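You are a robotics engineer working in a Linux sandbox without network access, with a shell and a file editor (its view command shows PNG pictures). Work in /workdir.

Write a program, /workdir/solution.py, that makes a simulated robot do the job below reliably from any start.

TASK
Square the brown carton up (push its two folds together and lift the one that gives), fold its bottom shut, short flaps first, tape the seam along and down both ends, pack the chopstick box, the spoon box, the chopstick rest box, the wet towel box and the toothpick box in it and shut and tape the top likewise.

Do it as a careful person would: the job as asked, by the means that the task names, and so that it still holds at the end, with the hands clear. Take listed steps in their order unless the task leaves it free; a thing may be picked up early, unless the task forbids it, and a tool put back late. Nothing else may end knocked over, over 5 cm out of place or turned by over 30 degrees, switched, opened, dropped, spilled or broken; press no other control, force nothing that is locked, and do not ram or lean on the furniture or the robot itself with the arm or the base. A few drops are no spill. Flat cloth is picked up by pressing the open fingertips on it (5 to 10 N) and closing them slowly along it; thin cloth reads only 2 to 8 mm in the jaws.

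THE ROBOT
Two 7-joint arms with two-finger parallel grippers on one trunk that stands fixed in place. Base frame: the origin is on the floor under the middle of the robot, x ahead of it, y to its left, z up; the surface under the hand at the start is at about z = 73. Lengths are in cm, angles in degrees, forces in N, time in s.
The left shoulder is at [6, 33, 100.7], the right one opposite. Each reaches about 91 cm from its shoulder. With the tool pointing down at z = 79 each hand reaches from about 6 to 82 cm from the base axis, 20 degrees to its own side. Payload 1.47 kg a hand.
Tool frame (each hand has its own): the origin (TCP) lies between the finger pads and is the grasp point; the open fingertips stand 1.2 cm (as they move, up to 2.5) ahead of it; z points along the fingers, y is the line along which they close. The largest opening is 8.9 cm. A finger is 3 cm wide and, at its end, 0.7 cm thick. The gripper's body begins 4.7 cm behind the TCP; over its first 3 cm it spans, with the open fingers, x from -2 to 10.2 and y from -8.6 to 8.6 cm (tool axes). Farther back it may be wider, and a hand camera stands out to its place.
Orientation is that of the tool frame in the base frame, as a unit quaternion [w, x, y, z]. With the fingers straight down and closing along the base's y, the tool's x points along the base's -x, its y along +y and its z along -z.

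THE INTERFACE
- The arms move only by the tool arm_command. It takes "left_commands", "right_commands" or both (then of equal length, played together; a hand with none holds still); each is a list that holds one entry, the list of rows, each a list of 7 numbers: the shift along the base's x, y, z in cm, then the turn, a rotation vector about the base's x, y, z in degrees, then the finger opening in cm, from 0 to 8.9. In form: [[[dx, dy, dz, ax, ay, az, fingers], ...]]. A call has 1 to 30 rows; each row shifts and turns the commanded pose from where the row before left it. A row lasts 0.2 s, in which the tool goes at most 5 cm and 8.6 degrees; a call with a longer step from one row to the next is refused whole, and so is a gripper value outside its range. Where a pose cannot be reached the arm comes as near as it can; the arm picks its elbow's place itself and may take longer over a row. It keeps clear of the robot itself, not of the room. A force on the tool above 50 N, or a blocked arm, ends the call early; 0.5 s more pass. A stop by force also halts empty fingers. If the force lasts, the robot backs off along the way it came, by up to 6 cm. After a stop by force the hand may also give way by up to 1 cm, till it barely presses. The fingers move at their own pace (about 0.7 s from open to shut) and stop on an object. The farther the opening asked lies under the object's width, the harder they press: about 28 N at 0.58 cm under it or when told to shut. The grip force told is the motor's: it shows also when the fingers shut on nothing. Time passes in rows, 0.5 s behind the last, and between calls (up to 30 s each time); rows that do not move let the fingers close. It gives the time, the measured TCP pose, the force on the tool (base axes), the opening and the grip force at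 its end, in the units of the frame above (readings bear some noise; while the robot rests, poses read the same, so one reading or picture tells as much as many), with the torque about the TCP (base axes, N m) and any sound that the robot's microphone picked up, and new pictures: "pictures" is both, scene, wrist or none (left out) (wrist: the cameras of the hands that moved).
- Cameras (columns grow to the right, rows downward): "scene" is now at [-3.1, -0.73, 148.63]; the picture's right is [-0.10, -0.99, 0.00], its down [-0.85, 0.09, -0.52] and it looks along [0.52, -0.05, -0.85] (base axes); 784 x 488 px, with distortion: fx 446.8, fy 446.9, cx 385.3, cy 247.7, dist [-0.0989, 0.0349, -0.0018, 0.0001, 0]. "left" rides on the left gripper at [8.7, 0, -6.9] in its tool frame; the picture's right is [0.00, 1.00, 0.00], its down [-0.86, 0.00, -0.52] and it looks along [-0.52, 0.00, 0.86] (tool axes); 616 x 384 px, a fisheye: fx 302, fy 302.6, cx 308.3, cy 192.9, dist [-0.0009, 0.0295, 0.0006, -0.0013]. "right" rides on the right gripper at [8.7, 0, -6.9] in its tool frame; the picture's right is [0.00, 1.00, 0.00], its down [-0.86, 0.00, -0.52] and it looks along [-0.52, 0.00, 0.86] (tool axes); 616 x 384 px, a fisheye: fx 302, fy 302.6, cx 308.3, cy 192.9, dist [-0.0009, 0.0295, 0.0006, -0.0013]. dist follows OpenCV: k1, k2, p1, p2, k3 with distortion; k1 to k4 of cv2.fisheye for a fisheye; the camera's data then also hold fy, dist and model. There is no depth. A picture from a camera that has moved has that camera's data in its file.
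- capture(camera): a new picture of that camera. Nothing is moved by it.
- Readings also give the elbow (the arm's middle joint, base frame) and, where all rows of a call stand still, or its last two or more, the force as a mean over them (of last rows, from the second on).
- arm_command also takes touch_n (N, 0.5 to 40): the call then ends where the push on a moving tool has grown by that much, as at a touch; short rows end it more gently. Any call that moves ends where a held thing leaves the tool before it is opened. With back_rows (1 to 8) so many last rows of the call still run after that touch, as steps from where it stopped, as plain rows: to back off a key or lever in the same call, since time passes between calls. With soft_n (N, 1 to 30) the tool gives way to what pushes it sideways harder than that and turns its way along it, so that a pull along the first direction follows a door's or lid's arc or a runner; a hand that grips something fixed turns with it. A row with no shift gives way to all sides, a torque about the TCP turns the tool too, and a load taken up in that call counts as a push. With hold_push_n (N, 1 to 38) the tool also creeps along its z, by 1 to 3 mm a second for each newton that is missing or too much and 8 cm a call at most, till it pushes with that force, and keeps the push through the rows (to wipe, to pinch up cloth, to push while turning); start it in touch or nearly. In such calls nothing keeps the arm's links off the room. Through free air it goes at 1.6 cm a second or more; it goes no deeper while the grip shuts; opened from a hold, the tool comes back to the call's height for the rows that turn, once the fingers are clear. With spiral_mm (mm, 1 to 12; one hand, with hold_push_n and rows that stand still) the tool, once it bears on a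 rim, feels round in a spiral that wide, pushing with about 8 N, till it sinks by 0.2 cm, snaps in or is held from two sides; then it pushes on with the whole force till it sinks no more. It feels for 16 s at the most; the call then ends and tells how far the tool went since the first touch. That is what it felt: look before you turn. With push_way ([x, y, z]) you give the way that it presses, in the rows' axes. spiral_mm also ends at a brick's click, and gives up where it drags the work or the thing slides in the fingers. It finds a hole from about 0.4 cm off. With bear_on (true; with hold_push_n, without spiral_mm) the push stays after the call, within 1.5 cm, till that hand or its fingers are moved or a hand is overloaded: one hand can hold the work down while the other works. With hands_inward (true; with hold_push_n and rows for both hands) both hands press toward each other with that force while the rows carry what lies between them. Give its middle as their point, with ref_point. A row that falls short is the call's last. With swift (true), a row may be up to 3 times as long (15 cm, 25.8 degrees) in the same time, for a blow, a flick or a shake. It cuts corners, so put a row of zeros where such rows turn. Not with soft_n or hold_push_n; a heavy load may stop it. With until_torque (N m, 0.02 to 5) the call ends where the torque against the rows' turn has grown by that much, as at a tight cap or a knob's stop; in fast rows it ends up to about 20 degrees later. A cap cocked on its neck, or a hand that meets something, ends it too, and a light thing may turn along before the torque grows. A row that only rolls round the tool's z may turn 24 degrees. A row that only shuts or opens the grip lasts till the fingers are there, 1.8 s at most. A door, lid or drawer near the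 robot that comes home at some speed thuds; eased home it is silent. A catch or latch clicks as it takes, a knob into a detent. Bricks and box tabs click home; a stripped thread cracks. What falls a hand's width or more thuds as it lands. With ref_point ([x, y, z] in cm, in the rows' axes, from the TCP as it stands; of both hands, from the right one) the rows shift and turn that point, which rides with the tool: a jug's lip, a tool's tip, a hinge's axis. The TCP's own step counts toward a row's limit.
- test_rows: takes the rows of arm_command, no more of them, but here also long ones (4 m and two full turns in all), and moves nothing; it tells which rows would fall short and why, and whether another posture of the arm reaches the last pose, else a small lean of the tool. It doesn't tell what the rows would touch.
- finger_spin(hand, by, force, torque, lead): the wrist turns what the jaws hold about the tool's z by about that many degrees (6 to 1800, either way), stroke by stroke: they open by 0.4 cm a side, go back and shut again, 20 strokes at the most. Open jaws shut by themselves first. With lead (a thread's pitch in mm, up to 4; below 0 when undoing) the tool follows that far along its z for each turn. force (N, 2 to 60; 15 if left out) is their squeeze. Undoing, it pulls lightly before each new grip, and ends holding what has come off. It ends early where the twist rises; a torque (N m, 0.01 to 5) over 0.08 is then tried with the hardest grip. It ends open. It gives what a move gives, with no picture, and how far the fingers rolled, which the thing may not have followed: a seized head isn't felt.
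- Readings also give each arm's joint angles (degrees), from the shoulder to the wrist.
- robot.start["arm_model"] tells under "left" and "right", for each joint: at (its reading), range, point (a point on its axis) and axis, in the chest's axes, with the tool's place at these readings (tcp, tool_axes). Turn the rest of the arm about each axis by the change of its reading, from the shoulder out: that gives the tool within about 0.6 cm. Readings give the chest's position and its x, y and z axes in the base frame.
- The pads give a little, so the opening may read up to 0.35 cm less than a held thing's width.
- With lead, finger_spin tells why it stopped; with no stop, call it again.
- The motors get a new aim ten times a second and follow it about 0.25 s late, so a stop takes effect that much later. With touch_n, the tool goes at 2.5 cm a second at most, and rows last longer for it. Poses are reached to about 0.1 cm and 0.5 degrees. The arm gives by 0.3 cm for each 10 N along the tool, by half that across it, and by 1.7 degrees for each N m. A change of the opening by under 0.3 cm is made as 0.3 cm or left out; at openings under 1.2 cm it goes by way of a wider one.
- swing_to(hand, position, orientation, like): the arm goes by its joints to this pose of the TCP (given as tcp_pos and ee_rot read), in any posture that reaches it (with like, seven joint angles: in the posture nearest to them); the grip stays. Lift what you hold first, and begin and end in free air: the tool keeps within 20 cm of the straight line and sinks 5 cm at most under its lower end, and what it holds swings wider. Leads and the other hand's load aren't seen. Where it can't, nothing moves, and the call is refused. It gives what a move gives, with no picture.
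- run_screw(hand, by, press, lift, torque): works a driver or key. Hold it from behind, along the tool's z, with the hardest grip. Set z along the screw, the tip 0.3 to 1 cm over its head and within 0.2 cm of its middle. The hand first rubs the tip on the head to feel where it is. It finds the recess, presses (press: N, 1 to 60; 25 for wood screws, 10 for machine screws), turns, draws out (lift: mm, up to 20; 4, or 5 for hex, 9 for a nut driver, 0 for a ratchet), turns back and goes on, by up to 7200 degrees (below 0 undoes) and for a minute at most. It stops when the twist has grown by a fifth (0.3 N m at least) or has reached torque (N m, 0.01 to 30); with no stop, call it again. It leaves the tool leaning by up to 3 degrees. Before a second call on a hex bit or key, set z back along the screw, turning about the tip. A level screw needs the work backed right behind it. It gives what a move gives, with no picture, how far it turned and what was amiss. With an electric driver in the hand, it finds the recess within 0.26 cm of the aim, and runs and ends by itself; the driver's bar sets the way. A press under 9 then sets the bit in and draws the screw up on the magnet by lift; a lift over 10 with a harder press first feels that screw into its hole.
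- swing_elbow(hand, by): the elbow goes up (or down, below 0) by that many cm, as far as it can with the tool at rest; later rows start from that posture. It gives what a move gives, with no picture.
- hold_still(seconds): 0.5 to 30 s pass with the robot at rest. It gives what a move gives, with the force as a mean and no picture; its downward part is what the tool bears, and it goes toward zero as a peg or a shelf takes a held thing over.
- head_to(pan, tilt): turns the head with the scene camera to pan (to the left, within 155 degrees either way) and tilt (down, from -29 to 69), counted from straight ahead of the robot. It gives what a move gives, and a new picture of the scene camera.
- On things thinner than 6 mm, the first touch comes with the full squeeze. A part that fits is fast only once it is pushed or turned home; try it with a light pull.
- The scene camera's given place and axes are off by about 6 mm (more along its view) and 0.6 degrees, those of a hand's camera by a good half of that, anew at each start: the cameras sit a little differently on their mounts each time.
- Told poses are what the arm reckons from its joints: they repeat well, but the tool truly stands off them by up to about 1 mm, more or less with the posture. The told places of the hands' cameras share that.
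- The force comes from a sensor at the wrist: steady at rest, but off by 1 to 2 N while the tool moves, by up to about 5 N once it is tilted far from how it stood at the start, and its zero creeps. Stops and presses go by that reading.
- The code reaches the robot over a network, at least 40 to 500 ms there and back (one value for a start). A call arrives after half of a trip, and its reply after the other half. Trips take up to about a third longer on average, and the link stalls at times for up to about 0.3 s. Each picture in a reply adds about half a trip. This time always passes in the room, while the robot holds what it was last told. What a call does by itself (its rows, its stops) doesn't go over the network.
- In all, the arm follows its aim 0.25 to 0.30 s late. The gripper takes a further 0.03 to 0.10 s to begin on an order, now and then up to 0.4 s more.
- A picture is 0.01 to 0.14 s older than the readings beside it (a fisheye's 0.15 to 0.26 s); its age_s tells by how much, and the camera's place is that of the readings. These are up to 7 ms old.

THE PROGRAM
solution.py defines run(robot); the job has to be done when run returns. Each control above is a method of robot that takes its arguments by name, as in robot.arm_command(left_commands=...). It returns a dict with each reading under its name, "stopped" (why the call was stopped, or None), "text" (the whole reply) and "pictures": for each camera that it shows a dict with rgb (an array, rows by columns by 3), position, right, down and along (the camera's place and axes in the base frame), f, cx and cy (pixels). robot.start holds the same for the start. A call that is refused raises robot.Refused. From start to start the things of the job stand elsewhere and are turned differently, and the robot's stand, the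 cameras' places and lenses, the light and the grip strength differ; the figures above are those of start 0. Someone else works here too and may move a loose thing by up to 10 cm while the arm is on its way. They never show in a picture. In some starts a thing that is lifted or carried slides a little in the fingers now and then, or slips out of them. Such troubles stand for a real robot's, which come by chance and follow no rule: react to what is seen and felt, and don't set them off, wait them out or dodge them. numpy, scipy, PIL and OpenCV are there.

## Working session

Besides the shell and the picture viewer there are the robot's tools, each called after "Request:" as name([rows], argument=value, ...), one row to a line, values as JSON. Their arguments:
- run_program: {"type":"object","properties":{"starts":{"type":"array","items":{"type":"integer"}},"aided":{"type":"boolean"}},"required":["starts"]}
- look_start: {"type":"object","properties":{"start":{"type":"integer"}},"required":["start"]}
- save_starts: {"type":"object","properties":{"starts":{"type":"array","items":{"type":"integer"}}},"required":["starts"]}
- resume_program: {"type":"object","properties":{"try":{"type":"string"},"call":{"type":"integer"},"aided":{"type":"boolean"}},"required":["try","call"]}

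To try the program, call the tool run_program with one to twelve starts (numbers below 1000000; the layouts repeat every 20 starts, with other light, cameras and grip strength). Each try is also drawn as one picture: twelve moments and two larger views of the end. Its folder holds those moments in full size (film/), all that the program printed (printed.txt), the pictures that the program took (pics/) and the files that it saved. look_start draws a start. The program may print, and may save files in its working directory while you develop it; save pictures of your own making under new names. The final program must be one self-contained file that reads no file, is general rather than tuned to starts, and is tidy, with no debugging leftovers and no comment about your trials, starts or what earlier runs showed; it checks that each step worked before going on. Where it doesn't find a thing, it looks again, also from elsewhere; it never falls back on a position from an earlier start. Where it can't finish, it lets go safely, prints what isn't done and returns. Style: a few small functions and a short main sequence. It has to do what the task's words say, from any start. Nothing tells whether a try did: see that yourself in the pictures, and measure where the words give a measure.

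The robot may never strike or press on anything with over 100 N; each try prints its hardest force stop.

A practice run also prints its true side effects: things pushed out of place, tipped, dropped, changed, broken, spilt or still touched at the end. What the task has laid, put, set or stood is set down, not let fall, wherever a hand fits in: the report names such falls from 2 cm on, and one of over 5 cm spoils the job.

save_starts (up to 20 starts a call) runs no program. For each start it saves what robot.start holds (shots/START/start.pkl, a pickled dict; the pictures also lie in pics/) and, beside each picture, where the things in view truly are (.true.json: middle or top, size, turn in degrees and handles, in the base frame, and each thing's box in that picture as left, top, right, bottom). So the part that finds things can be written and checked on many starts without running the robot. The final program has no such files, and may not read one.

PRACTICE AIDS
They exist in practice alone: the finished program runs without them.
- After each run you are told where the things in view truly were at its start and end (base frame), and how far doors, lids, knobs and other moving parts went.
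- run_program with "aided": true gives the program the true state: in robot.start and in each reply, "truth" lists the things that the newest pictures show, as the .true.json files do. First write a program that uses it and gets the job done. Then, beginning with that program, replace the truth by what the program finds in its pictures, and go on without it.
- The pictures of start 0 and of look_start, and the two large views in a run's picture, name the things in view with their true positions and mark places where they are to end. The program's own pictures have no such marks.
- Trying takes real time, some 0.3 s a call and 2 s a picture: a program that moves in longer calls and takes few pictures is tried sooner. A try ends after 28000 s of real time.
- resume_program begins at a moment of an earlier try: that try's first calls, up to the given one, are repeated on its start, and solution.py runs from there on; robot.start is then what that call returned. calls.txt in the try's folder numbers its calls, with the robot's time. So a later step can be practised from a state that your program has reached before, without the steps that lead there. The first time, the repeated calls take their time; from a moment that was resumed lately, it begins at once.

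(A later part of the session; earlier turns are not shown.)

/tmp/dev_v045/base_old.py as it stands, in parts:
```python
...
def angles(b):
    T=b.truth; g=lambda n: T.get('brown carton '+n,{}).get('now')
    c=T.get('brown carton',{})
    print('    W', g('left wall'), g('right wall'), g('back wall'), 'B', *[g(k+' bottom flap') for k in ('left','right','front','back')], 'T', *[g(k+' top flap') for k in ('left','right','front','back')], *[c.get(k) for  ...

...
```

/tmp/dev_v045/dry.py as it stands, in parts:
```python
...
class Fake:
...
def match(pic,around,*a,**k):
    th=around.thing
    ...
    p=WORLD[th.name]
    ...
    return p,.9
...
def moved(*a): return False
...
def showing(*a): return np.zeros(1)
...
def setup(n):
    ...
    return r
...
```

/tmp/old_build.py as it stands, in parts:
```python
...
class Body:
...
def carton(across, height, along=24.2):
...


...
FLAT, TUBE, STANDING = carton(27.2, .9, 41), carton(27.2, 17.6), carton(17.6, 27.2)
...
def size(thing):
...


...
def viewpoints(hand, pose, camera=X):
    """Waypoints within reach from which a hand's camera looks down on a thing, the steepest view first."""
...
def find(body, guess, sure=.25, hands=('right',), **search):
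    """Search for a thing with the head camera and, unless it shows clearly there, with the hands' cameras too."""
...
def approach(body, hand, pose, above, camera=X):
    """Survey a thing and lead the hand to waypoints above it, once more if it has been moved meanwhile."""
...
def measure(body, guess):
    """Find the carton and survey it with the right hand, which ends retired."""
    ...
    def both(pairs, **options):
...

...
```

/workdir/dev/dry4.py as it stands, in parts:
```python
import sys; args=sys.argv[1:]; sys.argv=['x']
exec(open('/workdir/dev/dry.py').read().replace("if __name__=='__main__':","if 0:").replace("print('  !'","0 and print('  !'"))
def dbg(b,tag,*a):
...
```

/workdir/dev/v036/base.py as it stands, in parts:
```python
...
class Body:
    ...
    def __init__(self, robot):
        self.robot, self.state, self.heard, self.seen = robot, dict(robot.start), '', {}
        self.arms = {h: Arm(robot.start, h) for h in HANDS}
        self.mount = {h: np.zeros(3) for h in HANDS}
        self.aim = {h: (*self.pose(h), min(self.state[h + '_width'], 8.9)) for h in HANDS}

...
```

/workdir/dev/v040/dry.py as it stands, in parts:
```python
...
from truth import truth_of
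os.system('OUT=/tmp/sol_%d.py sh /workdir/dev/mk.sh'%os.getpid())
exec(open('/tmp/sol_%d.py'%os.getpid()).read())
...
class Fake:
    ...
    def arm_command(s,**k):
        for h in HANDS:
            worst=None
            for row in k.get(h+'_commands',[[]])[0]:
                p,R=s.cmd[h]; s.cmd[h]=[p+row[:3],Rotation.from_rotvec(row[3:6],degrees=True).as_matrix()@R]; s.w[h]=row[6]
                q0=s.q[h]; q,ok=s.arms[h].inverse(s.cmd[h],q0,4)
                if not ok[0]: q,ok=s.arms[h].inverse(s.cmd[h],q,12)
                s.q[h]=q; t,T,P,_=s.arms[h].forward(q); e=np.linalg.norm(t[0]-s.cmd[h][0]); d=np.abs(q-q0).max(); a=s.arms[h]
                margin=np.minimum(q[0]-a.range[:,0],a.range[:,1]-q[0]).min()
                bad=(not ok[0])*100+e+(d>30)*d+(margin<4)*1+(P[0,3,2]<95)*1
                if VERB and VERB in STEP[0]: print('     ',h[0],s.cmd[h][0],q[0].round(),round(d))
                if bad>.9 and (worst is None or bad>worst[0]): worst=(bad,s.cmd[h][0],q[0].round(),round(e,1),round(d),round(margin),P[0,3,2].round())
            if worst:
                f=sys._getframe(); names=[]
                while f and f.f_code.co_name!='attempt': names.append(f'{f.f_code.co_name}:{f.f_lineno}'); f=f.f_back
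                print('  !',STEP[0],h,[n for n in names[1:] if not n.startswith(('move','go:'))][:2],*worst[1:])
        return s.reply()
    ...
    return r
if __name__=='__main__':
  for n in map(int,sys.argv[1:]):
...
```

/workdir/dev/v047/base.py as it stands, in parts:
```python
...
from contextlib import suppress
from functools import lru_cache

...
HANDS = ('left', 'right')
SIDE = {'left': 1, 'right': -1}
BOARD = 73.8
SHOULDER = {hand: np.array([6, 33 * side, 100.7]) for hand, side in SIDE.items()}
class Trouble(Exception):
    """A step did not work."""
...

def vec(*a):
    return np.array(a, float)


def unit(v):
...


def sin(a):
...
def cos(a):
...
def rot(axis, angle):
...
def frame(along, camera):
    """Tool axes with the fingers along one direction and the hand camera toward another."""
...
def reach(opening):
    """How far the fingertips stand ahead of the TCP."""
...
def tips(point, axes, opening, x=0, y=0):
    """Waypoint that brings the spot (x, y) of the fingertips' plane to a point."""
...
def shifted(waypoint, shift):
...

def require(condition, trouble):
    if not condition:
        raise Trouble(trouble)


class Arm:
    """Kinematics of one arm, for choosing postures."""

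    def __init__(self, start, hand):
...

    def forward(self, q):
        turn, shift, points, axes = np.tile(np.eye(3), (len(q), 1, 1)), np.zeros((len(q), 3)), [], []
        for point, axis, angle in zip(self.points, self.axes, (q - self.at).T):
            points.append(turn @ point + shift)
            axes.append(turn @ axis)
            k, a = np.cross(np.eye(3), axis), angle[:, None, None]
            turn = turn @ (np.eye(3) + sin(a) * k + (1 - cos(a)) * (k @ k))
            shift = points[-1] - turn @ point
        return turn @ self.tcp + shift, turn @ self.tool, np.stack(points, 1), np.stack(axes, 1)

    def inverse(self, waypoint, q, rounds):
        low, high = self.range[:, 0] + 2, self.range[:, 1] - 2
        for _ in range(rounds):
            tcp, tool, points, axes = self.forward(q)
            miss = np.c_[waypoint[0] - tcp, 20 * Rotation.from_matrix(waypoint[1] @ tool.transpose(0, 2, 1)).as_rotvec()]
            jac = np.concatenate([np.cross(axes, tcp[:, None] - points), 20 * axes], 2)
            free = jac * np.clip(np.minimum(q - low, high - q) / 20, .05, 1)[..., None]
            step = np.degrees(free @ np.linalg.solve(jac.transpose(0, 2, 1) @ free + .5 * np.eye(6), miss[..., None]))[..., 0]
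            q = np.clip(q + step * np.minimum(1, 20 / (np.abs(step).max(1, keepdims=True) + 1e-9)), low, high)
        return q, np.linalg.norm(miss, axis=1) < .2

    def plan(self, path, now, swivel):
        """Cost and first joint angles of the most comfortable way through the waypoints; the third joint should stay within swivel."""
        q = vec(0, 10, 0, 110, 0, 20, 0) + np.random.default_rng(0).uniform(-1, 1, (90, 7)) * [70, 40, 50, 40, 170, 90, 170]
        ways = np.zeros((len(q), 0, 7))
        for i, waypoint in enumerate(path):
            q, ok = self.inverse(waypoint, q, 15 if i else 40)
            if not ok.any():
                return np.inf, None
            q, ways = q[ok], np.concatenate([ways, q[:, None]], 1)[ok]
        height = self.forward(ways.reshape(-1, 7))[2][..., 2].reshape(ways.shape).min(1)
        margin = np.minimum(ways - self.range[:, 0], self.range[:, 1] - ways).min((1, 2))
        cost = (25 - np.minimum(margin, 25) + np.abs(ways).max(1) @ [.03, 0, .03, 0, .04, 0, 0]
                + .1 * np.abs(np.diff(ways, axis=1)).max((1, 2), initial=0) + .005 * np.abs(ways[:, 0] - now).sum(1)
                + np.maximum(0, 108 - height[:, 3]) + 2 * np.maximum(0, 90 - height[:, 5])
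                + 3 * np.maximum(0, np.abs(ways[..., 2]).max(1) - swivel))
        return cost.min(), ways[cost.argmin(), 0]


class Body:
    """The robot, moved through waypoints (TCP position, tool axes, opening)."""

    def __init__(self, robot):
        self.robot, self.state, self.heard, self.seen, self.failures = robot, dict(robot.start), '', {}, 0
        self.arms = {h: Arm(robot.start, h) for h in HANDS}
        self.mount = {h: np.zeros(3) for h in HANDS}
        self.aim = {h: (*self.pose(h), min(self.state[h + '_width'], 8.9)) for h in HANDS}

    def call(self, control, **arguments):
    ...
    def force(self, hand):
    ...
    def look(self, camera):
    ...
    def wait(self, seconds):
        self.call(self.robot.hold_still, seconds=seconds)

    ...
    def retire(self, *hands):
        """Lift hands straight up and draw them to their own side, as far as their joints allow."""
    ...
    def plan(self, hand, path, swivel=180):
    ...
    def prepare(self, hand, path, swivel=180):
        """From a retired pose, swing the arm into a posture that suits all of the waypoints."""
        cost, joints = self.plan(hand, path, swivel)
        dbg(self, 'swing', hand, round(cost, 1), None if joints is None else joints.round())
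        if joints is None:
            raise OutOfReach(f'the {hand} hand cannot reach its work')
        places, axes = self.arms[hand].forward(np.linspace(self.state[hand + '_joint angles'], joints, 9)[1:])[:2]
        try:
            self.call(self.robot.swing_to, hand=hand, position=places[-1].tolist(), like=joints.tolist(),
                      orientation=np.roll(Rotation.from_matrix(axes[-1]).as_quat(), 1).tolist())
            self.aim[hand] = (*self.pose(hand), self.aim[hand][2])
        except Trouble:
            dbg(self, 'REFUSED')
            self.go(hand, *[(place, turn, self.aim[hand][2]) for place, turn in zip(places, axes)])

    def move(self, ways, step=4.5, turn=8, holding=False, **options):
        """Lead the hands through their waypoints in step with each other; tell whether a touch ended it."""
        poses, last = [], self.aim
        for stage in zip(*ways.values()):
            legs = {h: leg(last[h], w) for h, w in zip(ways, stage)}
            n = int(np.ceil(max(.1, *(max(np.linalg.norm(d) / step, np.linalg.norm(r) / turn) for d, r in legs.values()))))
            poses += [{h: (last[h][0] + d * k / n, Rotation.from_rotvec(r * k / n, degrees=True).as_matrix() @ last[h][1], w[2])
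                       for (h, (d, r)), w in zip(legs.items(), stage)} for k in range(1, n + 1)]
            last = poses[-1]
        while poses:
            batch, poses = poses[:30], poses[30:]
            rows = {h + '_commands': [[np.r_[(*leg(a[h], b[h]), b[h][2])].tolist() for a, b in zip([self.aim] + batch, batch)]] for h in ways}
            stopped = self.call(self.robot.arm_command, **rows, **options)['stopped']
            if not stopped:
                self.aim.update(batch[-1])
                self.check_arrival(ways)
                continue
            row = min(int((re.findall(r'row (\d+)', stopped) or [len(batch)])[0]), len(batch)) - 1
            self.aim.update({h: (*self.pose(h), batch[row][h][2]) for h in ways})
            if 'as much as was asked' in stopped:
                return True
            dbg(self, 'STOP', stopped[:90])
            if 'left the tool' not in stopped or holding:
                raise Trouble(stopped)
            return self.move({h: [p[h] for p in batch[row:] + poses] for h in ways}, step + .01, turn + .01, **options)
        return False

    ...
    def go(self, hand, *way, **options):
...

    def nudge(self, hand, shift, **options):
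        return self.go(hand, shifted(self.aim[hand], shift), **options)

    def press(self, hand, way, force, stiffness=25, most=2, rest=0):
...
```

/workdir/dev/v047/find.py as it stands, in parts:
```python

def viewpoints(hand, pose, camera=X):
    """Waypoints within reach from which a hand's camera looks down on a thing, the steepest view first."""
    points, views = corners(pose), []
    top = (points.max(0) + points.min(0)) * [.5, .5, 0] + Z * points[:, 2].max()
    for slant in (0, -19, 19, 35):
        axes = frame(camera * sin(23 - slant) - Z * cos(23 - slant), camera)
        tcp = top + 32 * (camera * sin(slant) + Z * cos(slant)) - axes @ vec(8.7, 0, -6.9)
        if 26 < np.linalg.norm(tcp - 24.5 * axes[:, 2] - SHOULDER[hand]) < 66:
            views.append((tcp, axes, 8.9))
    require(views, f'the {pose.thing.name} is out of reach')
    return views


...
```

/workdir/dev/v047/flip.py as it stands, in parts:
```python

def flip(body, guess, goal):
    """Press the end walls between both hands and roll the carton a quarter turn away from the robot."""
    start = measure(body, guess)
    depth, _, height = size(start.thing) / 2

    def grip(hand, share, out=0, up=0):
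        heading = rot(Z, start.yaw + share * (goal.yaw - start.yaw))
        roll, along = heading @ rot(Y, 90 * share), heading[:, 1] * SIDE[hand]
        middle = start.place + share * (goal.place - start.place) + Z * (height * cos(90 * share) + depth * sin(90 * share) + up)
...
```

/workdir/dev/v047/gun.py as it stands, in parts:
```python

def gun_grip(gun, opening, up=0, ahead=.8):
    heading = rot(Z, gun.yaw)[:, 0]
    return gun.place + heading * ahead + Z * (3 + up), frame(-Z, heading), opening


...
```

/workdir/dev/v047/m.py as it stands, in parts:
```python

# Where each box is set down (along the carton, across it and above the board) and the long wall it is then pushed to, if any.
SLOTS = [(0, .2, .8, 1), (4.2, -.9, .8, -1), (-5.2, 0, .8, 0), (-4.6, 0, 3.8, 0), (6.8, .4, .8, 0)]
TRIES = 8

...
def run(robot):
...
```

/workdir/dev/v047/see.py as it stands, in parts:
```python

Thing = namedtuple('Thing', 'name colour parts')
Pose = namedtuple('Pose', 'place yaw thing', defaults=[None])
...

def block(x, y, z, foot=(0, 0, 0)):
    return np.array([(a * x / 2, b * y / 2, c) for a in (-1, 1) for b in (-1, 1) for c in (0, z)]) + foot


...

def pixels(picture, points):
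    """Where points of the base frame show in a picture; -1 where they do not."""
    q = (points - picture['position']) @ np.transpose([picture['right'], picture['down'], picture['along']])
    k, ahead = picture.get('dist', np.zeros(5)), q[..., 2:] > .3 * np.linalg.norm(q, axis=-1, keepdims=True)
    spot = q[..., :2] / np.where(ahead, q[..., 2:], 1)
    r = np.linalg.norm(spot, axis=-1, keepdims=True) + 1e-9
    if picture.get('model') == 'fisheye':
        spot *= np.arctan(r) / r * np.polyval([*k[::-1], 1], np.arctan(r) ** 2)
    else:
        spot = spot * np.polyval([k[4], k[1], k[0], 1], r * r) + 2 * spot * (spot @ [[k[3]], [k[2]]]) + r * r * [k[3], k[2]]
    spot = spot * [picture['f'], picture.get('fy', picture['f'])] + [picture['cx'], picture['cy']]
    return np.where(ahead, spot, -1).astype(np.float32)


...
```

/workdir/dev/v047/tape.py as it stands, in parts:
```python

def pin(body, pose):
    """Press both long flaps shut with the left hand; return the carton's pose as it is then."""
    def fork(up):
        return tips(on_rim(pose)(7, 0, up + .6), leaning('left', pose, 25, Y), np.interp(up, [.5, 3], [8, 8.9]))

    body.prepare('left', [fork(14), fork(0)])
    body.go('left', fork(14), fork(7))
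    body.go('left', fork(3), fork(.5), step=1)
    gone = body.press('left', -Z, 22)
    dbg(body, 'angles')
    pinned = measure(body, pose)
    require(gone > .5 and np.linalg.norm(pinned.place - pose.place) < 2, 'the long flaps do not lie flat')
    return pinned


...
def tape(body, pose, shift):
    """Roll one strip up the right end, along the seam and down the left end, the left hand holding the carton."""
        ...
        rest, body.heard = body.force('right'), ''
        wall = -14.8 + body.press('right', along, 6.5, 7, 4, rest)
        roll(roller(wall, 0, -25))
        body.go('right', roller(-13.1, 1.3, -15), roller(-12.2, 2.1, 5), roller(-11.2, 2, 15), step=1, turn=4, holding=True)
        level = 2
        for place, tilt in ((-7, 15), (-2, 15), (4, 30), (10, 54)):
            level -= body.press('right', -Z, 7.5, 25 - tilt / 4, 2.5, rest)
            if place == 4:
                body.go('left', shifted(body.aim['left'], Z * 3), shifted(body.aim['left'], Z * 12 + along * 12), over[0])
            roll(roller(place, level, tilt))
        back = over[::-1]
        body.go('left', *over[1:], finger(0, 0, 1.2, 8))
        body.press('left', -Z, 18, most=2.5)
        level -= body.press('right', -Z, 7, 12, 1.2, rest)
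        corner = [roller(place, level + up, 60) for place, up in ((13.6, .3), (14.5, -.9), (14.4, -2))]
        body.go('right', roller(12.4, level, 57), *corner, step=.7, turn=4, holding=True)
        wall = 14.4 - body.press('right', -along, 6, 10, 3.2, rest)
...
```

```bash
cd /workdir/dev; cat > square.py <<'E'


# Squaring the carton

def fingertip(flat, hand, point, lean=0):
    """Waypoint that brings a shut hand's tip to a point, the hand leaning outward along the carton."""
    across, along = rot(Z, flat.yaw)[:, :2].T
    return tips(point + Z * .7 * sin(lean), frame(-Z * cos(lean) - SIDE[hand] * along * sin(lean), across), 0)


def feel_folds(body, flat):
    """Stand a fingertip on the board against each of the flat carton's folds; tell where the two tips are."""
    across, along = rot(Z, flat.yaw)[:, :2].T

    def beside(hand, out, up, lean=0):
        return fingertip(flat, hand, flat.place - across * 2.8 + along * SIDE[hand] * (20.8 + out) + Z * up, lean)

    for h in HANDS:
        body.prepare(h, [beside(h, -3, 10), beside(h, 2, 0), beside(h, -13, 12, 20)])
    body.move({h: [beside(h, -3, 10), beside(h, -3, 5)] for h in HANDS})
    require(not moved(body, flat), 'the carton has been moved')
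    require(not body.move({h: [beside(h, -3, 2.2)] for h in HANDS}, touch_n=6), 'something lies on the carton')
    body.move({h: [beside(h, 2.8, 2.2), beside(h, 1.6, 1.8)] for h in HANDS}, step=1)
    for h in HANDS:
        for _ in range(3):
            if body.pose(h)[0][2] - reach(0) > BOARD + .5:
                body.go(h, beside(h, 1.6, -.8), step=.3, touch_n=6)
                dbg(body, 'board', h)
        require(abs(body.pose(h)[0][2] - reach(0) - BOARD) < .5, 'there is no room beside the fold')
        body.nudge(h, Z * .2)
    require(body.nudge('right', along * 3.5, step=.25, touch_n=5), 'there is no carton between the fingers')
    left, right = [body.pose(h)[0] - Z * reach(0) for h in HANDS]
    dbg(body, 'gap', (left - right) @ along)
    require(abs((left - right) @ along - 43) < .8, 'the fingers are not on the folds')
    return left, right


def lift_fold(body, flat, left, right):
    """Push the folds together and lift the right one, which gives, until the carton stays agape."""
    along, give = rot(Z, flat.yaw)[:, 1], 0

    def lift(angle, loaded=1):
        load, lean = loaded * np.interp(angle, [12, 22, 40], [give, .7 * give, .25]), np.interp(angle, [15, 35], [0, 20])
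        depth = np.interp(angle, [15, 45], [0, 1])
        point = right + along * (17 * (1 - cos(angle)) + load + (depth + 1) * sin(lean)) + Z * (17 * sin(angle) - .6 - depth)
        return fingertip(flat, 'left', left - along * load), fingertip(flat, 'right', point, lean)

    for _ in range(4):
        squeeze = (body.force('left') - body.force('right')) @ along / 2
        if squeeze < 27:
            give += (30 - squeeze) / 22
            body.both([lift(2)], step=.4)
    body.both([lift(a) for a in (*np.arange(2.7, 9, .7), 10, 12, 14, 17, 20, 24)], step=.9)
    body.both([lift(a) for a in range(28, 65, 4)], step=.9)
    dbg(body, 'angles')
    body.both([lift(a, 0) for a in range(55, 10, -10)], step=2)


def overbend(body, flat, left):
    """Take the raised fold in the open jaws, lead it well past upright and hold it there, so that it springs back square."""
    across, along = rot(Z, flat.yaw)[:, :2].T

    def stop(angle):
        return fingertip(flat, 'left', left - along * np.interp(angle, [45, 70], [0, 6]), np.interp(angle, [50, 80], [0, 25]))

    def fork(angle, press=0):
        load, slide = np.interp(angle, [15, 40, 80, 90], [.5, .7, .3, 0]), np.interp(angle, [45, 70], [0, 6])
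        fold = left - along * (24.7 + .8 * sin(angle) + 17 * cos(angle) + slide - load) + Z * (17 * sin(angle) - .8 - press)
        fold += along * (.62 if angle < 70 else 1.3 * cos(angle) / sin(angle))
        return tips(fold, frame(along * sin(20) - Z * cos(20), across), 5, y=2.5)

    behind = shifted(fork(15), -along * 2)
    body.go('right', shifted(body.aim['right'], Z * 8 - along * .5), shifted(behind, Z * 8), behind, step=3)
    body.both([(stop(a), fork(a)) for a in range(15, 85, 5)], step=1)
    body.go('right', fork(82, .8), step=.3)
    press = .8 + body.press('right', -Z, 10, most=1)
    body.nudge('left', along * 6 + Z * 14, along * 18 + Z * 22, step=3)
    body.go('right', *[fork(a, press - np.interp(a, [90, 120], [0, .3])) for a in (*range(85, 135, 5), 133, 135, 137, 138)], step=1)
    dbg(body, 'held')
    body.wait(12)
    body.go('right', *[fork(a) for a in (130, 120, 110, 100, 94, 89)], step=1.5)
    body.nudge('right', Z * 1.5 - along, Z * 6 - along * 3, step=1.5)


def square(body, board):
    """Open the flat carton into a tube that lies on a long wall."""
    flat = measure(body, board._replace(thing=FLAT))
    left, right = feel_folds(body, flat)
    lift_fold(body, flat, left, right)
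    overbend(body, flat, left)
    body.retire(*HANDS)
    dbg(body, 'angles')
    picture = body.look('scene')
    require(match(picture, board._replace(thing=TUBE))[1] > match(picture, flat)[1] - .2, 'the carton has sprung back flat')
E
cat > fold.py <<'E'


# Folding the flaps

def on_rim(pose):
    """Function that gives the point so far along, across and above the middle of the rim that the flaps fold over."""
    return lambda along, across, up: pose.place + rot(Z, pose.yaw) @ vec(across, along, size(pose.thing)[2] + up)


def leaning(hand, pose, angle, camera):
    """Tool axes that point down, the hand leaning toward its own end of the carton."""
    return frame(rot(Z, pose.yaw) @ (-Z * cos(angle) - SIDE[hand] * Y * sin(angle)), rot(Z, pose.yaw) @ camera)


def at_short_flap(pose, hand, angle, off=0, up=0, lean=15):
    """Waypoint with a fingertip on the back of a hand's short flap, when that is folded in by an angle."""
    off += .2 + 1.5 * abs(cos(angle + lean))
    spot = on_rim(pose)(SIDE[hand] * (12.2 - 5 * sin(angle) + off * cos(angle)), -3.5, 5 * cos(angle) - .4 + up + off * sin(angle))
    return tips(spot, leaning(hand, pose, lean, SIDE[hand] * Y), 0)


def over_short_flaps(pose, along, up):
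    """Waypoint with one of the left hand's open fingers over each short flap."""
    return tips(on_rim(pose)(along, 3.6, up), leaning('left', pose, np.interp(up, [6, 13], [0, 22]), X), 8.9)


def at_long_flap(pose, side, along, angle, up=0):
    """Waypoint with the right fingertip on the edge of the near (-1) or far (1) long flap, folded in by an angle."""
    spot = on_rim(pose)(along, side * (8.9 - 8.5 * sin(angle)), 8.5 * cos(angle) + .2 * sin(angle) + .4 + up)
    return tips(spot, leaning('right', pose, 38, X), 0)


def crease(body, pose, side, along):
    """Press on a long flap's edge and lead it down; the left hand leaves the short flaps once the near one covers them."""
    edge = partial(at_long_flap, pose, side, along)
    body.go('right', edge(0, 4), edge(0, .8))
    require(body.go('right', edge(0, -1.2), step=.3, touch_n=3), 'there is no flap under the finger')
    require(body.press('right', -Z, 16, most=2.3) < 2.2, 'the finger has slid off the flap')
    level = body.aim['right'][0][2] - edge(0)[0][2]
    body.go('right', *[edge(a, level) for a in (5, 10, 16, 22, 28, 35, 42, 50, 58)], step=.6)
    if side < 0:
        body.go('left', *[over_short_flaps(pose, *place) for place in ((0, 6), (0, 12), (15, 15))])
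    body.go('right', *[edge(a) for a in (68, 78, 89)], step=1)
    body.go('right', *[edge(a, .5) for a in (70, 55, 40)], edge(30, 5), step=2)
    dbg(body, 'angles')


def fold(body, guess, shape):
    """Fold the short flaps in and crease the long ones over them, so that the carton takes that shape once they are pressed."""
    seen = measure(body, guess)
    pose = seen._replace(thing=shape)
    short, span, edge = [partial(waypoint, pose) for waypoint in (at_short_flap, over_short_flaps, at_long_flap)]
    for h, later in zip(HANDS, ([span(4, 12), span(0, 0)], [edge(-1, -9.4, 0), edge(1, 0, 0)])):
        body.prepare(h, [short(h, 0, 4, 12), short(h, 0), short(h, 104), *later])
    body.move({h: [short(h, 0, 4, 12), short(h, 0, 2.5, 6)] for h in HANDS})
    require(not moved(body, seen), 'the carton has been moved')
    body.move({h: [short(h, 0, 2)] for h in HANDS})
    body.move({h: [short(h, a) for a in range(0, 105, 13)] for h in HANDS}, step=1)
    dbg(body, 'angles')
    body.go('right', short('right', 102, lean=35))
    body.go('left', short('left', 60, 1), short('left', 60, 1, 12), span(4, 13), span(2.5, 7))
    body.go('left', span(2.5, 0), span(0, 0), span(0, -1), step=1)
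    clear = shifted(short('right', 90, 12, lean=35), rot(Z, pose.yaw) @ Y * -8)
    body.go('right', short('right', 90, 2, lean=35), clear, edge(-1, -12, 0, 6))
    dbg(body, 'angles')
    crease(body, pose, -1, -9.4)
    crease(body, pose, 1, 0)
    body.retire(*HANDS)
E
cat > pack.py <<'E'


# Packing

class Passage:
    """The waypoints by which a hand brings a box into its slot in the open carton."""

    def __init__(self, hand, box, slot, pose):
        self.hand, self.slot, self.pose = hand, slot, pose
        length, self.width, self.height = size(box)
        self.hold, self.aside = .7 if length > 20 else self.height - 1.8, min(0, 5 - abs(slot.along))
        self.turn, middle = 90 if slot.along <= 0 else -90, -slot.along / 2
        stages = [(26, 1.2, 25), (20, 1.2, 25), (12, .1, 25)] if length > 20 else [(22, middle, 0), (9, middle, 0)]
        self.entry = [self.inside(*stage) for stage in (*stages, (8, 0, 0))]

    def holding(self, underside, axes, opening):
        return tips(underside + Z * self.hold, axes, self.width, x=self.aside)[:2] + (opening,)

    def grip(self, spot, up, opening=0):
        """So far above the box where it lies; the hand leans if that is very near or far."""
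        outward = (spot.place - SHOULDER[self.hand]) * [1, 1, 0]
        lean = np.interp(np.linalg.norm(outward), [17, 25, 68, 84], [-14, 0, 0, 38])
        axes = rot(np.cross(outward, Z), lean) @ frame(-Z, rot(Z, spot.yaw)[:, 0])
        return self.holding(spot.place - unit(outward) * lean * max(0, up - 6) / 20 + Z * up, axes, opening)

    def inside(self, up, shift=0, pitch=0, opening=0):
        """So far above the board in the slot, shifted along it."""
        place = self.pose.place + rot(Z, self.pose.yaw) @ vec(self.slot.across, self.slot.along + shift, up)
        return self.holding(place, rot(Z, self.pose.yaw + self.turn) @ frame(-Z, X) @ rot(Y, pitch), opening)

    def pusher(self, across, up):
        """The shut fingers beside the box, leaning away from the nearer wall."""
        place = self.pose.place + rot(Z, self.pose.yaw) @ vec(across, self.slot.along, self.slot.floor + up)
        return tips(place, rot(Z, self.pose.yaw) @ frame(X * across - Z * 15, Y * self.turn), 0, x=self.aside)

    def carry(self, spot):
        above, heading = self.grip(spot, 23), rot(Z, (spot.yaw + self.pose.yaw + self.turn) / 2)
        return [self.grip(spot, 6), above, ((above[0] + self.entry[0][0]) / 2, heading @ frame(-Z, X), 0), self.entry[0]]

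    def whole(self, spot):
        return [viewpoints(self.hand, spot)[0], self.grip(spot, 0), *self.carry(spot), self.inside(self.slot.floor)]


def straddle(body, hand, grip, width):
    """Lower the jaws round a box; where they meet a neighbour, spread them and try narrower. Tell whether they got down."""
    place, axes, _ = grip
    for spare, aside in ((1.8, 0), (1, 0), (.8, .4), (.8, -.4), (1, 0)):
        down = place + axes[:, 1] * aside, axes, width + spare
        body.go(hand, *[shifted(down, Z * (body.aim[hand][0][2] + .5 - place[2]))] * 3)
        dbg(body, 'straddle', spare, aside)
        if not body.go(hand, down, step=.6, touch_n=4):
            return True
        body.grip(hand, width + 3.6)
    return False


def make_room(body, hand, spot, pose):
    """Push a box lengthwise away from its neighbours, if possible toward the free place beside the carton."""
    along, axes = rot(Z, spot.yaw)[:, 0], body.aim[hand][1]
    for way in sorted((along, -along), key=lambda way: way @ (spot.place - pose.place - Y * 26 * SIDE[hand])):
        behind = tips(spot.place - way * (size(spot.thing)[0] / 2 + 2.5) + Z * 1.2, axes, 0)
        body.nudge(hand, Z * 5)
        if not body.go(hand, *[shifted(behind, Z * 5)] * 3, behind, step=.6, touch_n=4):
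            body.nudge(hand, way * 7, step=.6, touch_n=10)
            dbg(body, 'room')
            return


def reach_for(body, way, spot):
    """Bring the open jaws round a box, from the side that suits the arm and keeps its camera off the carton; return its pose."""
    def cost(spot):
        camera = np.abs(spot.place + rot(Z, spot.yaw)[:, 0] * 10 - way.pose.place)
        return body.plan(way.hand, way.whole(spot))[0] + 50 * (camera[0] < 13 and camera[1] < 16)

    spot = min(spot, spot._replace(yaw=spot.yaw % 360 - 180), key=cost)
    body.prepare(way.hand, way.whole(spot))
    spot = approach(body, way.hand, spot, lambda spot: [way.grip(spot, up, way.width + 1.8) for up in (16, 5.5)])
    if not straddle(body, way.hand, way.grip(spot, 0), way.width):
        make_room(body, way.hand, spot, way.pose)
        raise Trouble(f'something was in the way of the {spot.thing.name}')
    return spot


def lower(body, way):
    """Lower the held box till it rests, feeling to either end if it catches too high; tell how far above its floor it is."""
    def excess():
        return body.aim[way.hand][0][2] - way.inside(way.slot.floor)[0][2]

    body.go(way.hand, *way.entry[1:], way.inside(-.5), step=.5, turn=3, touch_n=4, holding=True)
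    for shift in (-1.2, 1.2):
        if 2 < excess() < 8.3 - way.slot.floor:
            dbg(body, 'caught', excess())
            body.nudge(way.hand, Z * (8.2 - way.slot.floor - excess()), step=1, holding=True)
            body.go(way.hand, way.inside(8.2, shift), way.inside(-.5, shift), step=.5, touch_n=4, holding=True)
    dbg(body, 'set down', excess())
    return excess()


def stow(body, way, spot):
    """Set a box down lengthwise in the carton, or back if it does not go in; then push it to a wall if its slot says so."""
    hand, slot, spot = way.hand, way.slot, reach_for(body, way, spot)
    try:
        require(way.height - .6 < body.grip(hand, 0) < way.width + .6, f'the {spot.thing.name} is not in the jaws')
        dbg(body, 'grip')
        body.go(hand, way.grip(spot, 4), step=1, holding=True)
        body.go(hand, *way.carry(spot), step=3, holding=True)
        dbg(body, 'box', spot.thing.name, hand)
        excess = lower(body, way)
        if excess > min(4, 9.8 - way.height - slot.floor):
            out = [waypoint for waypoint in way.entry[::-1] if waypoint[0][2] > body.aim[hand][0][2]]
            body.go(hand, *out, *way.carry(spot)[::-1], step=3, holding=True)
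            body.go(hand, way.grip(spot, -1), step=.5, touch_n=4)
            raise Trouble(f'the {spot.thing.name} does not go in')
    finally:
        body.grip(hand, way.width + .7)
    body.nudge(hand, Z * 3.4, step=1)
    if slot.wall and excess < 1.5:
        behind, end = slot.across - slot.wall * (1.5 + way.width / 2), slot.wall * (7.7 - way.width)
        push = [(behind, way.height + 1.5)] * 3 + [(behind, 1.4), (end, 1.4), (0, 4)]
        body.go(hand, *[way.pusher(*place) for place in push], step=.7)
        dbg(body, 'pushed')
    body.go(hand, way.inside(23, -slot.along / 2, opening=body.aim[hand][2]))
    dbg(body, 'box', spot.thing.name, hand)
    body.retire(hand)


def pack(body, box, slot, guess, board, areas):
    """Bring a box into the carton, unless it has slipped in; areas notes how much of its colour showed there each time."""
    pose = measure(body, guess)
    areas.append(showing(body.seen['right'], box.colour, pose._replace(thing=carton(16, 5, 23))).sum())
    dbg(body, 'area', box.name, areas)
    if areas[-1] < areas[0] + 10:
        spot = find(body, board._replace(thing=box), .5, HANDS, span=(24, 58), turns=range(-90, 90, 6))
        stow(body, Passage('left' if spot.place[1] > pose.place[1] else 'right', box, slot, pose), spot)
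E
python3 - <<'E'
import re
def sub(f,a,b,n=1):
    s=open(f).read(); assert a in s,(f,a); open(f,'w').write(s.replace(a,b) if n==0 else s.replace(a,b,n))
sub('base.py',"from functools import lru_cache","from functools import lru_cache, partial")
sub('base.py','''    def nudge(self, hand, shift, **options):
        return self.go(hand, shifted(self.aim[hand], shift), **options)
''','''    def both(self, pairs, **options):
        return self.move(dict(zip(HANDS, zip(*pairs))), turn=4, **options)

    def nudge(self, hand, *shifts, **options):
        return self.go(hand, *[shifted(self.aim[hand], shift) for shift in shifts], **options)
''')
sub('tape.py',"body.go('left', shifted(body.aim['left'], Z * 3), shifted(body.aim['left'], Z * 12 + along * 12), over[0])","body.go('left', *[shifted(body.aim['left'], off) for off in (Z * 3, Z * 12 + along * 12)], over[0])")
sub('m.py','''# Where each box is set down (along the carton, across it and above the board) and the long wall it is then pushed to, if any.
SLOTS = [(0, .2, .8, 1), (4.2, -.9, .8, -1), (-5.2, 0, .8, 0), (-4.6, 0, 3.8, 0), (6.8, .4, .8, 0)]
''','''# The job

# Where each box is set down (along the carton, across it and above the board) and the long wall it is then pushed to, if any.
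Slot = namedtuple('Slot', 'along across floor wall', defaults=[.8, 0])
SLOTS = [Slot(0, .2, wall=1), Slot(4.2, -.9, wall=-1), Slot(-5.2, 0), Slot(-4.6, 0, floor=3.8), Slot(6.8, .4)]
''')
E
cat > regress.py <<'E'
import sys,os,hashlib
build,out=sys.argv[1:3]; layouts=sys.argv[3:]; sys.argv=['x']
src=open('/workdir/dev/dry.py').read().replace("if __name__=='__main__':","if 0:").replace("print('  !'","0 and print('  !'")
src=src.replace("os.system('OUT=/tmp/sol_%d.py sh /workdir/dev/mk.sh'%os.getpid())","os.system('cp %s /tmp/sol_%d.py'%(build,os.getpid()))")
exec(src)
def dbg(*a): pass
def label(t): return ''
REC=[]
for name in ('arm_command','swing_to','hold_still'):
    def wrap(f,name=name):
        def g(s,**k):
            REC.append(name+' '+' '.join(f'{a}={(np.round(v,3)+0.).tolist() if not isinstance(v,str) else v}' for a,v in sorted(k.items()))); return f(s,**k)
        return g
    setattr(Fake,name,wrap(getattr(Fake,name)))
_ac=Fake.arm_command
def ac(s,**k):
    if k.get('touch_n')==4 and abs(np.sum([r[2] for h in HANDS for r in k.get(h+'_commands',[[]])[0]])+5.5)>1 and 0: pass
    return _ac(s,**k)
for n in map(int,layouts): run(setup(n))
open(out,'w').write('\n'.join(REC))
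E
sed -n '/^def true_pose/,/^def AID/p' dbg.py | head -3; OUT=/tmp/new_build.py sh mk.sh; python3 regress.py /tmp/old_build.py /tmp/o.txt 0 18 | tr -s ' ' & python3 regress.py /tmp/new_build.py /tmp/n.txt 0 18 | tr -s ' '; wait; wc /tmp/o.txt /tmp/n.txt; diff /tmp/o.txt /tmp/n.txt | cut -c1-200 | head
```

```text
def true_pose(b, th):
    T = truths(b); n = {'board': 'teal prep board', 'carton': 'brown carton', 'tape gun': 'red tape gun'}.get(th.name, th.name)
    if n not in T: return None
The carton is packed and taped.
 
The carton is packed and taped.
 
The carton is packed and taped.
 
The carton is packed and taped.
 
   696  45833 297747 /tmp/o.txt
   696  45833 297747 /tmp/n.txt
  1392  91666 595494 total
```

```bash
cd /workdir/dev; python3 - <<'E'
def sub(f,a,b):
    s=open(f).read(); assert s.count(a)>=1,(f,a); open(f,'w').write(s.replace(a,b,1))
sub('base.py','import re\n','''"""Square up a flat carton, fold and tape its bottom, pack five boxes into it, and fold and tape its top.

Lengths are in cm, angles in degrees and forces in N. A waypoint is a TCP position, the tool's axes and an opening.
A pose is a thing's place on the board and its turn about the vertical. "Along" the carton is to the robot's left,
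"across" it is away from the robot.
"""
import re
''')
sub('base.py','''def vec(*a):''','''def require(condition, trouble):
    if not condition:
        raise Trouble(trouble)


# Geometry

def vec(*a):''')
sub('base.py','''def require(condition, trouble):
    if not condition:
        raise Trouble(trouble)


class Arm:''','''# Moving the robot

class Arm:''')
sub('base.py','''    def forward(self, q):
''','''    def forward(self, q):
        """TCP, tool axes, and the joints' points and axes, for each row of joint angles."""
''')
sub('base.py','''    def inverse(self, waypoint, q, rounds):
''','''    def inverse(self, waypoint, q, rounds):
        """Lead each row of joint angles toward a waypoint; tell which of them got there."""
''')
sub('base.py','''"""Cost and first joint angles of the most comfortable way through the waypoints; the third joint should stay within swivel."""''','''"""Cost and first joint angles of the easiest way through the waypoints, with the third joint within swivel."""''')
sub('base.py','''"""The robot, moved through waypoints (TCP position, tool axes, opening)."""''','''"""The robot, moved through waypoints; it keeps its last readings and pictures and the sounds that it heard."""''')
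sub('base.py','''        self.robot, self.state, self.heard, self.seen, self.failures = robot, dict(robot.start), '', {}, 0
''','''        self.robot, self.state, self.heard, self.seen = robot, dict(robot.start), '', {}
        self.failures = 0  # of the present step, which varies its views and grips by it
''')
sub('base.py','''        self.mount = {h: np.zeros(3) for h in HANDS}
''','''        self.mount = {h: np.zeros(3) for h in HANDS}  # how far each hand's camera sits off its told place
''')
sub('base.py','''    def both(self, pairs, **options):
''','''    def both(self, pairs, **options):
        """Lead both hands through pairs of waypoints."""
''')
sub('see.py','''Thing = namedtuple''','''# What the things look like

Thing = namedtuple''')
sub('see.py','''def block(x, y, z, foot=(0, 0, 0)):
''','''def block(x, y, z, foot=(0, 0, 0)):
    """Corners of a block that stands on a point."""
''')
sub('see.py','''def pixels(picture, points):''','''# Reading pictures

def pixels(picture, points):''')
sub('find.py','''def viewpoints(hand''','''# Looking for things

def viewpoints(hand''')
sub('flip.py','''def flip(body''','''# Turning the carton over

def flip(body''')
sub('gun.py','''def gun_grip(gun, opening, up=0, ahead=.8):
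''','''# Handling the tape gun

def gun_grip(gun, opening, up=0, ahead=.8):
    """Waypoint with the jaws round the handle of the lying gun."""
''')
sub('tape.py','''def pin(body, pose):''','''# Taping

def pin(body, pose):''')
E
cat > fin.sh <<'E'
cd /workdir/dev; cat base.py see.py find.py square.py flip.py fold.py gun.py tape.py pack.py m.py | grep -v '^ *dbg(' > ${OUT:-../solution.py}
E
sh fin.sh; cd ..; wc solution.py; python3 -c "
import ast,builtins
src=open('solution.py').read(); t=ast.parse(src)
names={n.id for n in ast.walk(t) if isinstance(n,ast.Name) and isinstance(n.ctx,ast.Load)}|{n.attr for n in ast.walk(t) if isinstance(n,ast.Attribute)}
defs={n.name for n in ast.walk(t) if isinstance(n,(ast.FunctionDef,ast.ClassDef))}|{n.id for n in ast.walk(t) if isinstance(n,ast.Name) and isinstance(n.ctx,ast.Store)}|{n.arg for n in ast.walk(t) if isinstance(n,ast.arg)}
print('unused',defs-names); print('undefined',{n.id for n in ast.walk(t) if isinstance(n,ast.Name)}-defs-set(dir(builtins)))
print(sorted([(n.end_lineno-n.lineno,n.name) for n in t.body if isinstance(n,ast.FunctionDef)])[-8:])
"; awk 'length>130{print FILENAME":"FNR": "length}' solution.py | wc -l; awk '{if(length>m)m=length}END{print m}' solution.py; grep -n -i -E 'dbg|truth|pickle|open\(' solution.py; cd dev; (cat ../solution.py; sed -n '/^def truths/,/^def AID/p' dbg.py | grep -v '^def AID') > /tmp/new_build.py; python3 regress.py /tmp/new_build.py /tmp/n.txt 0 18 | tr -s ' '; diff /tmp/o.txt /tmp/n.txt | wc -l
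```

```text
 1177  7993 59615 solution.py
unused {'__init__', 'run', '_'}
undefined {'lru_cache', 'cv2', 're', 'refusal', 'suppress', 'partial', 'Rotation', 'namedtuple', 'np'}
[(18, 'fold'), (20, 'fit'), (20, 'shift_gun'), (21, 'stow'), (22, 'feel_folds'), (22, 'overbend'), (32, 'flip'), (43, 'tape')]
10
143
The carton is packed and taped.
The carton is packed and taped.
0
```

```bash
cd /workdir; cp solution.py dev/final_048.py
```

```text
(no output)
```

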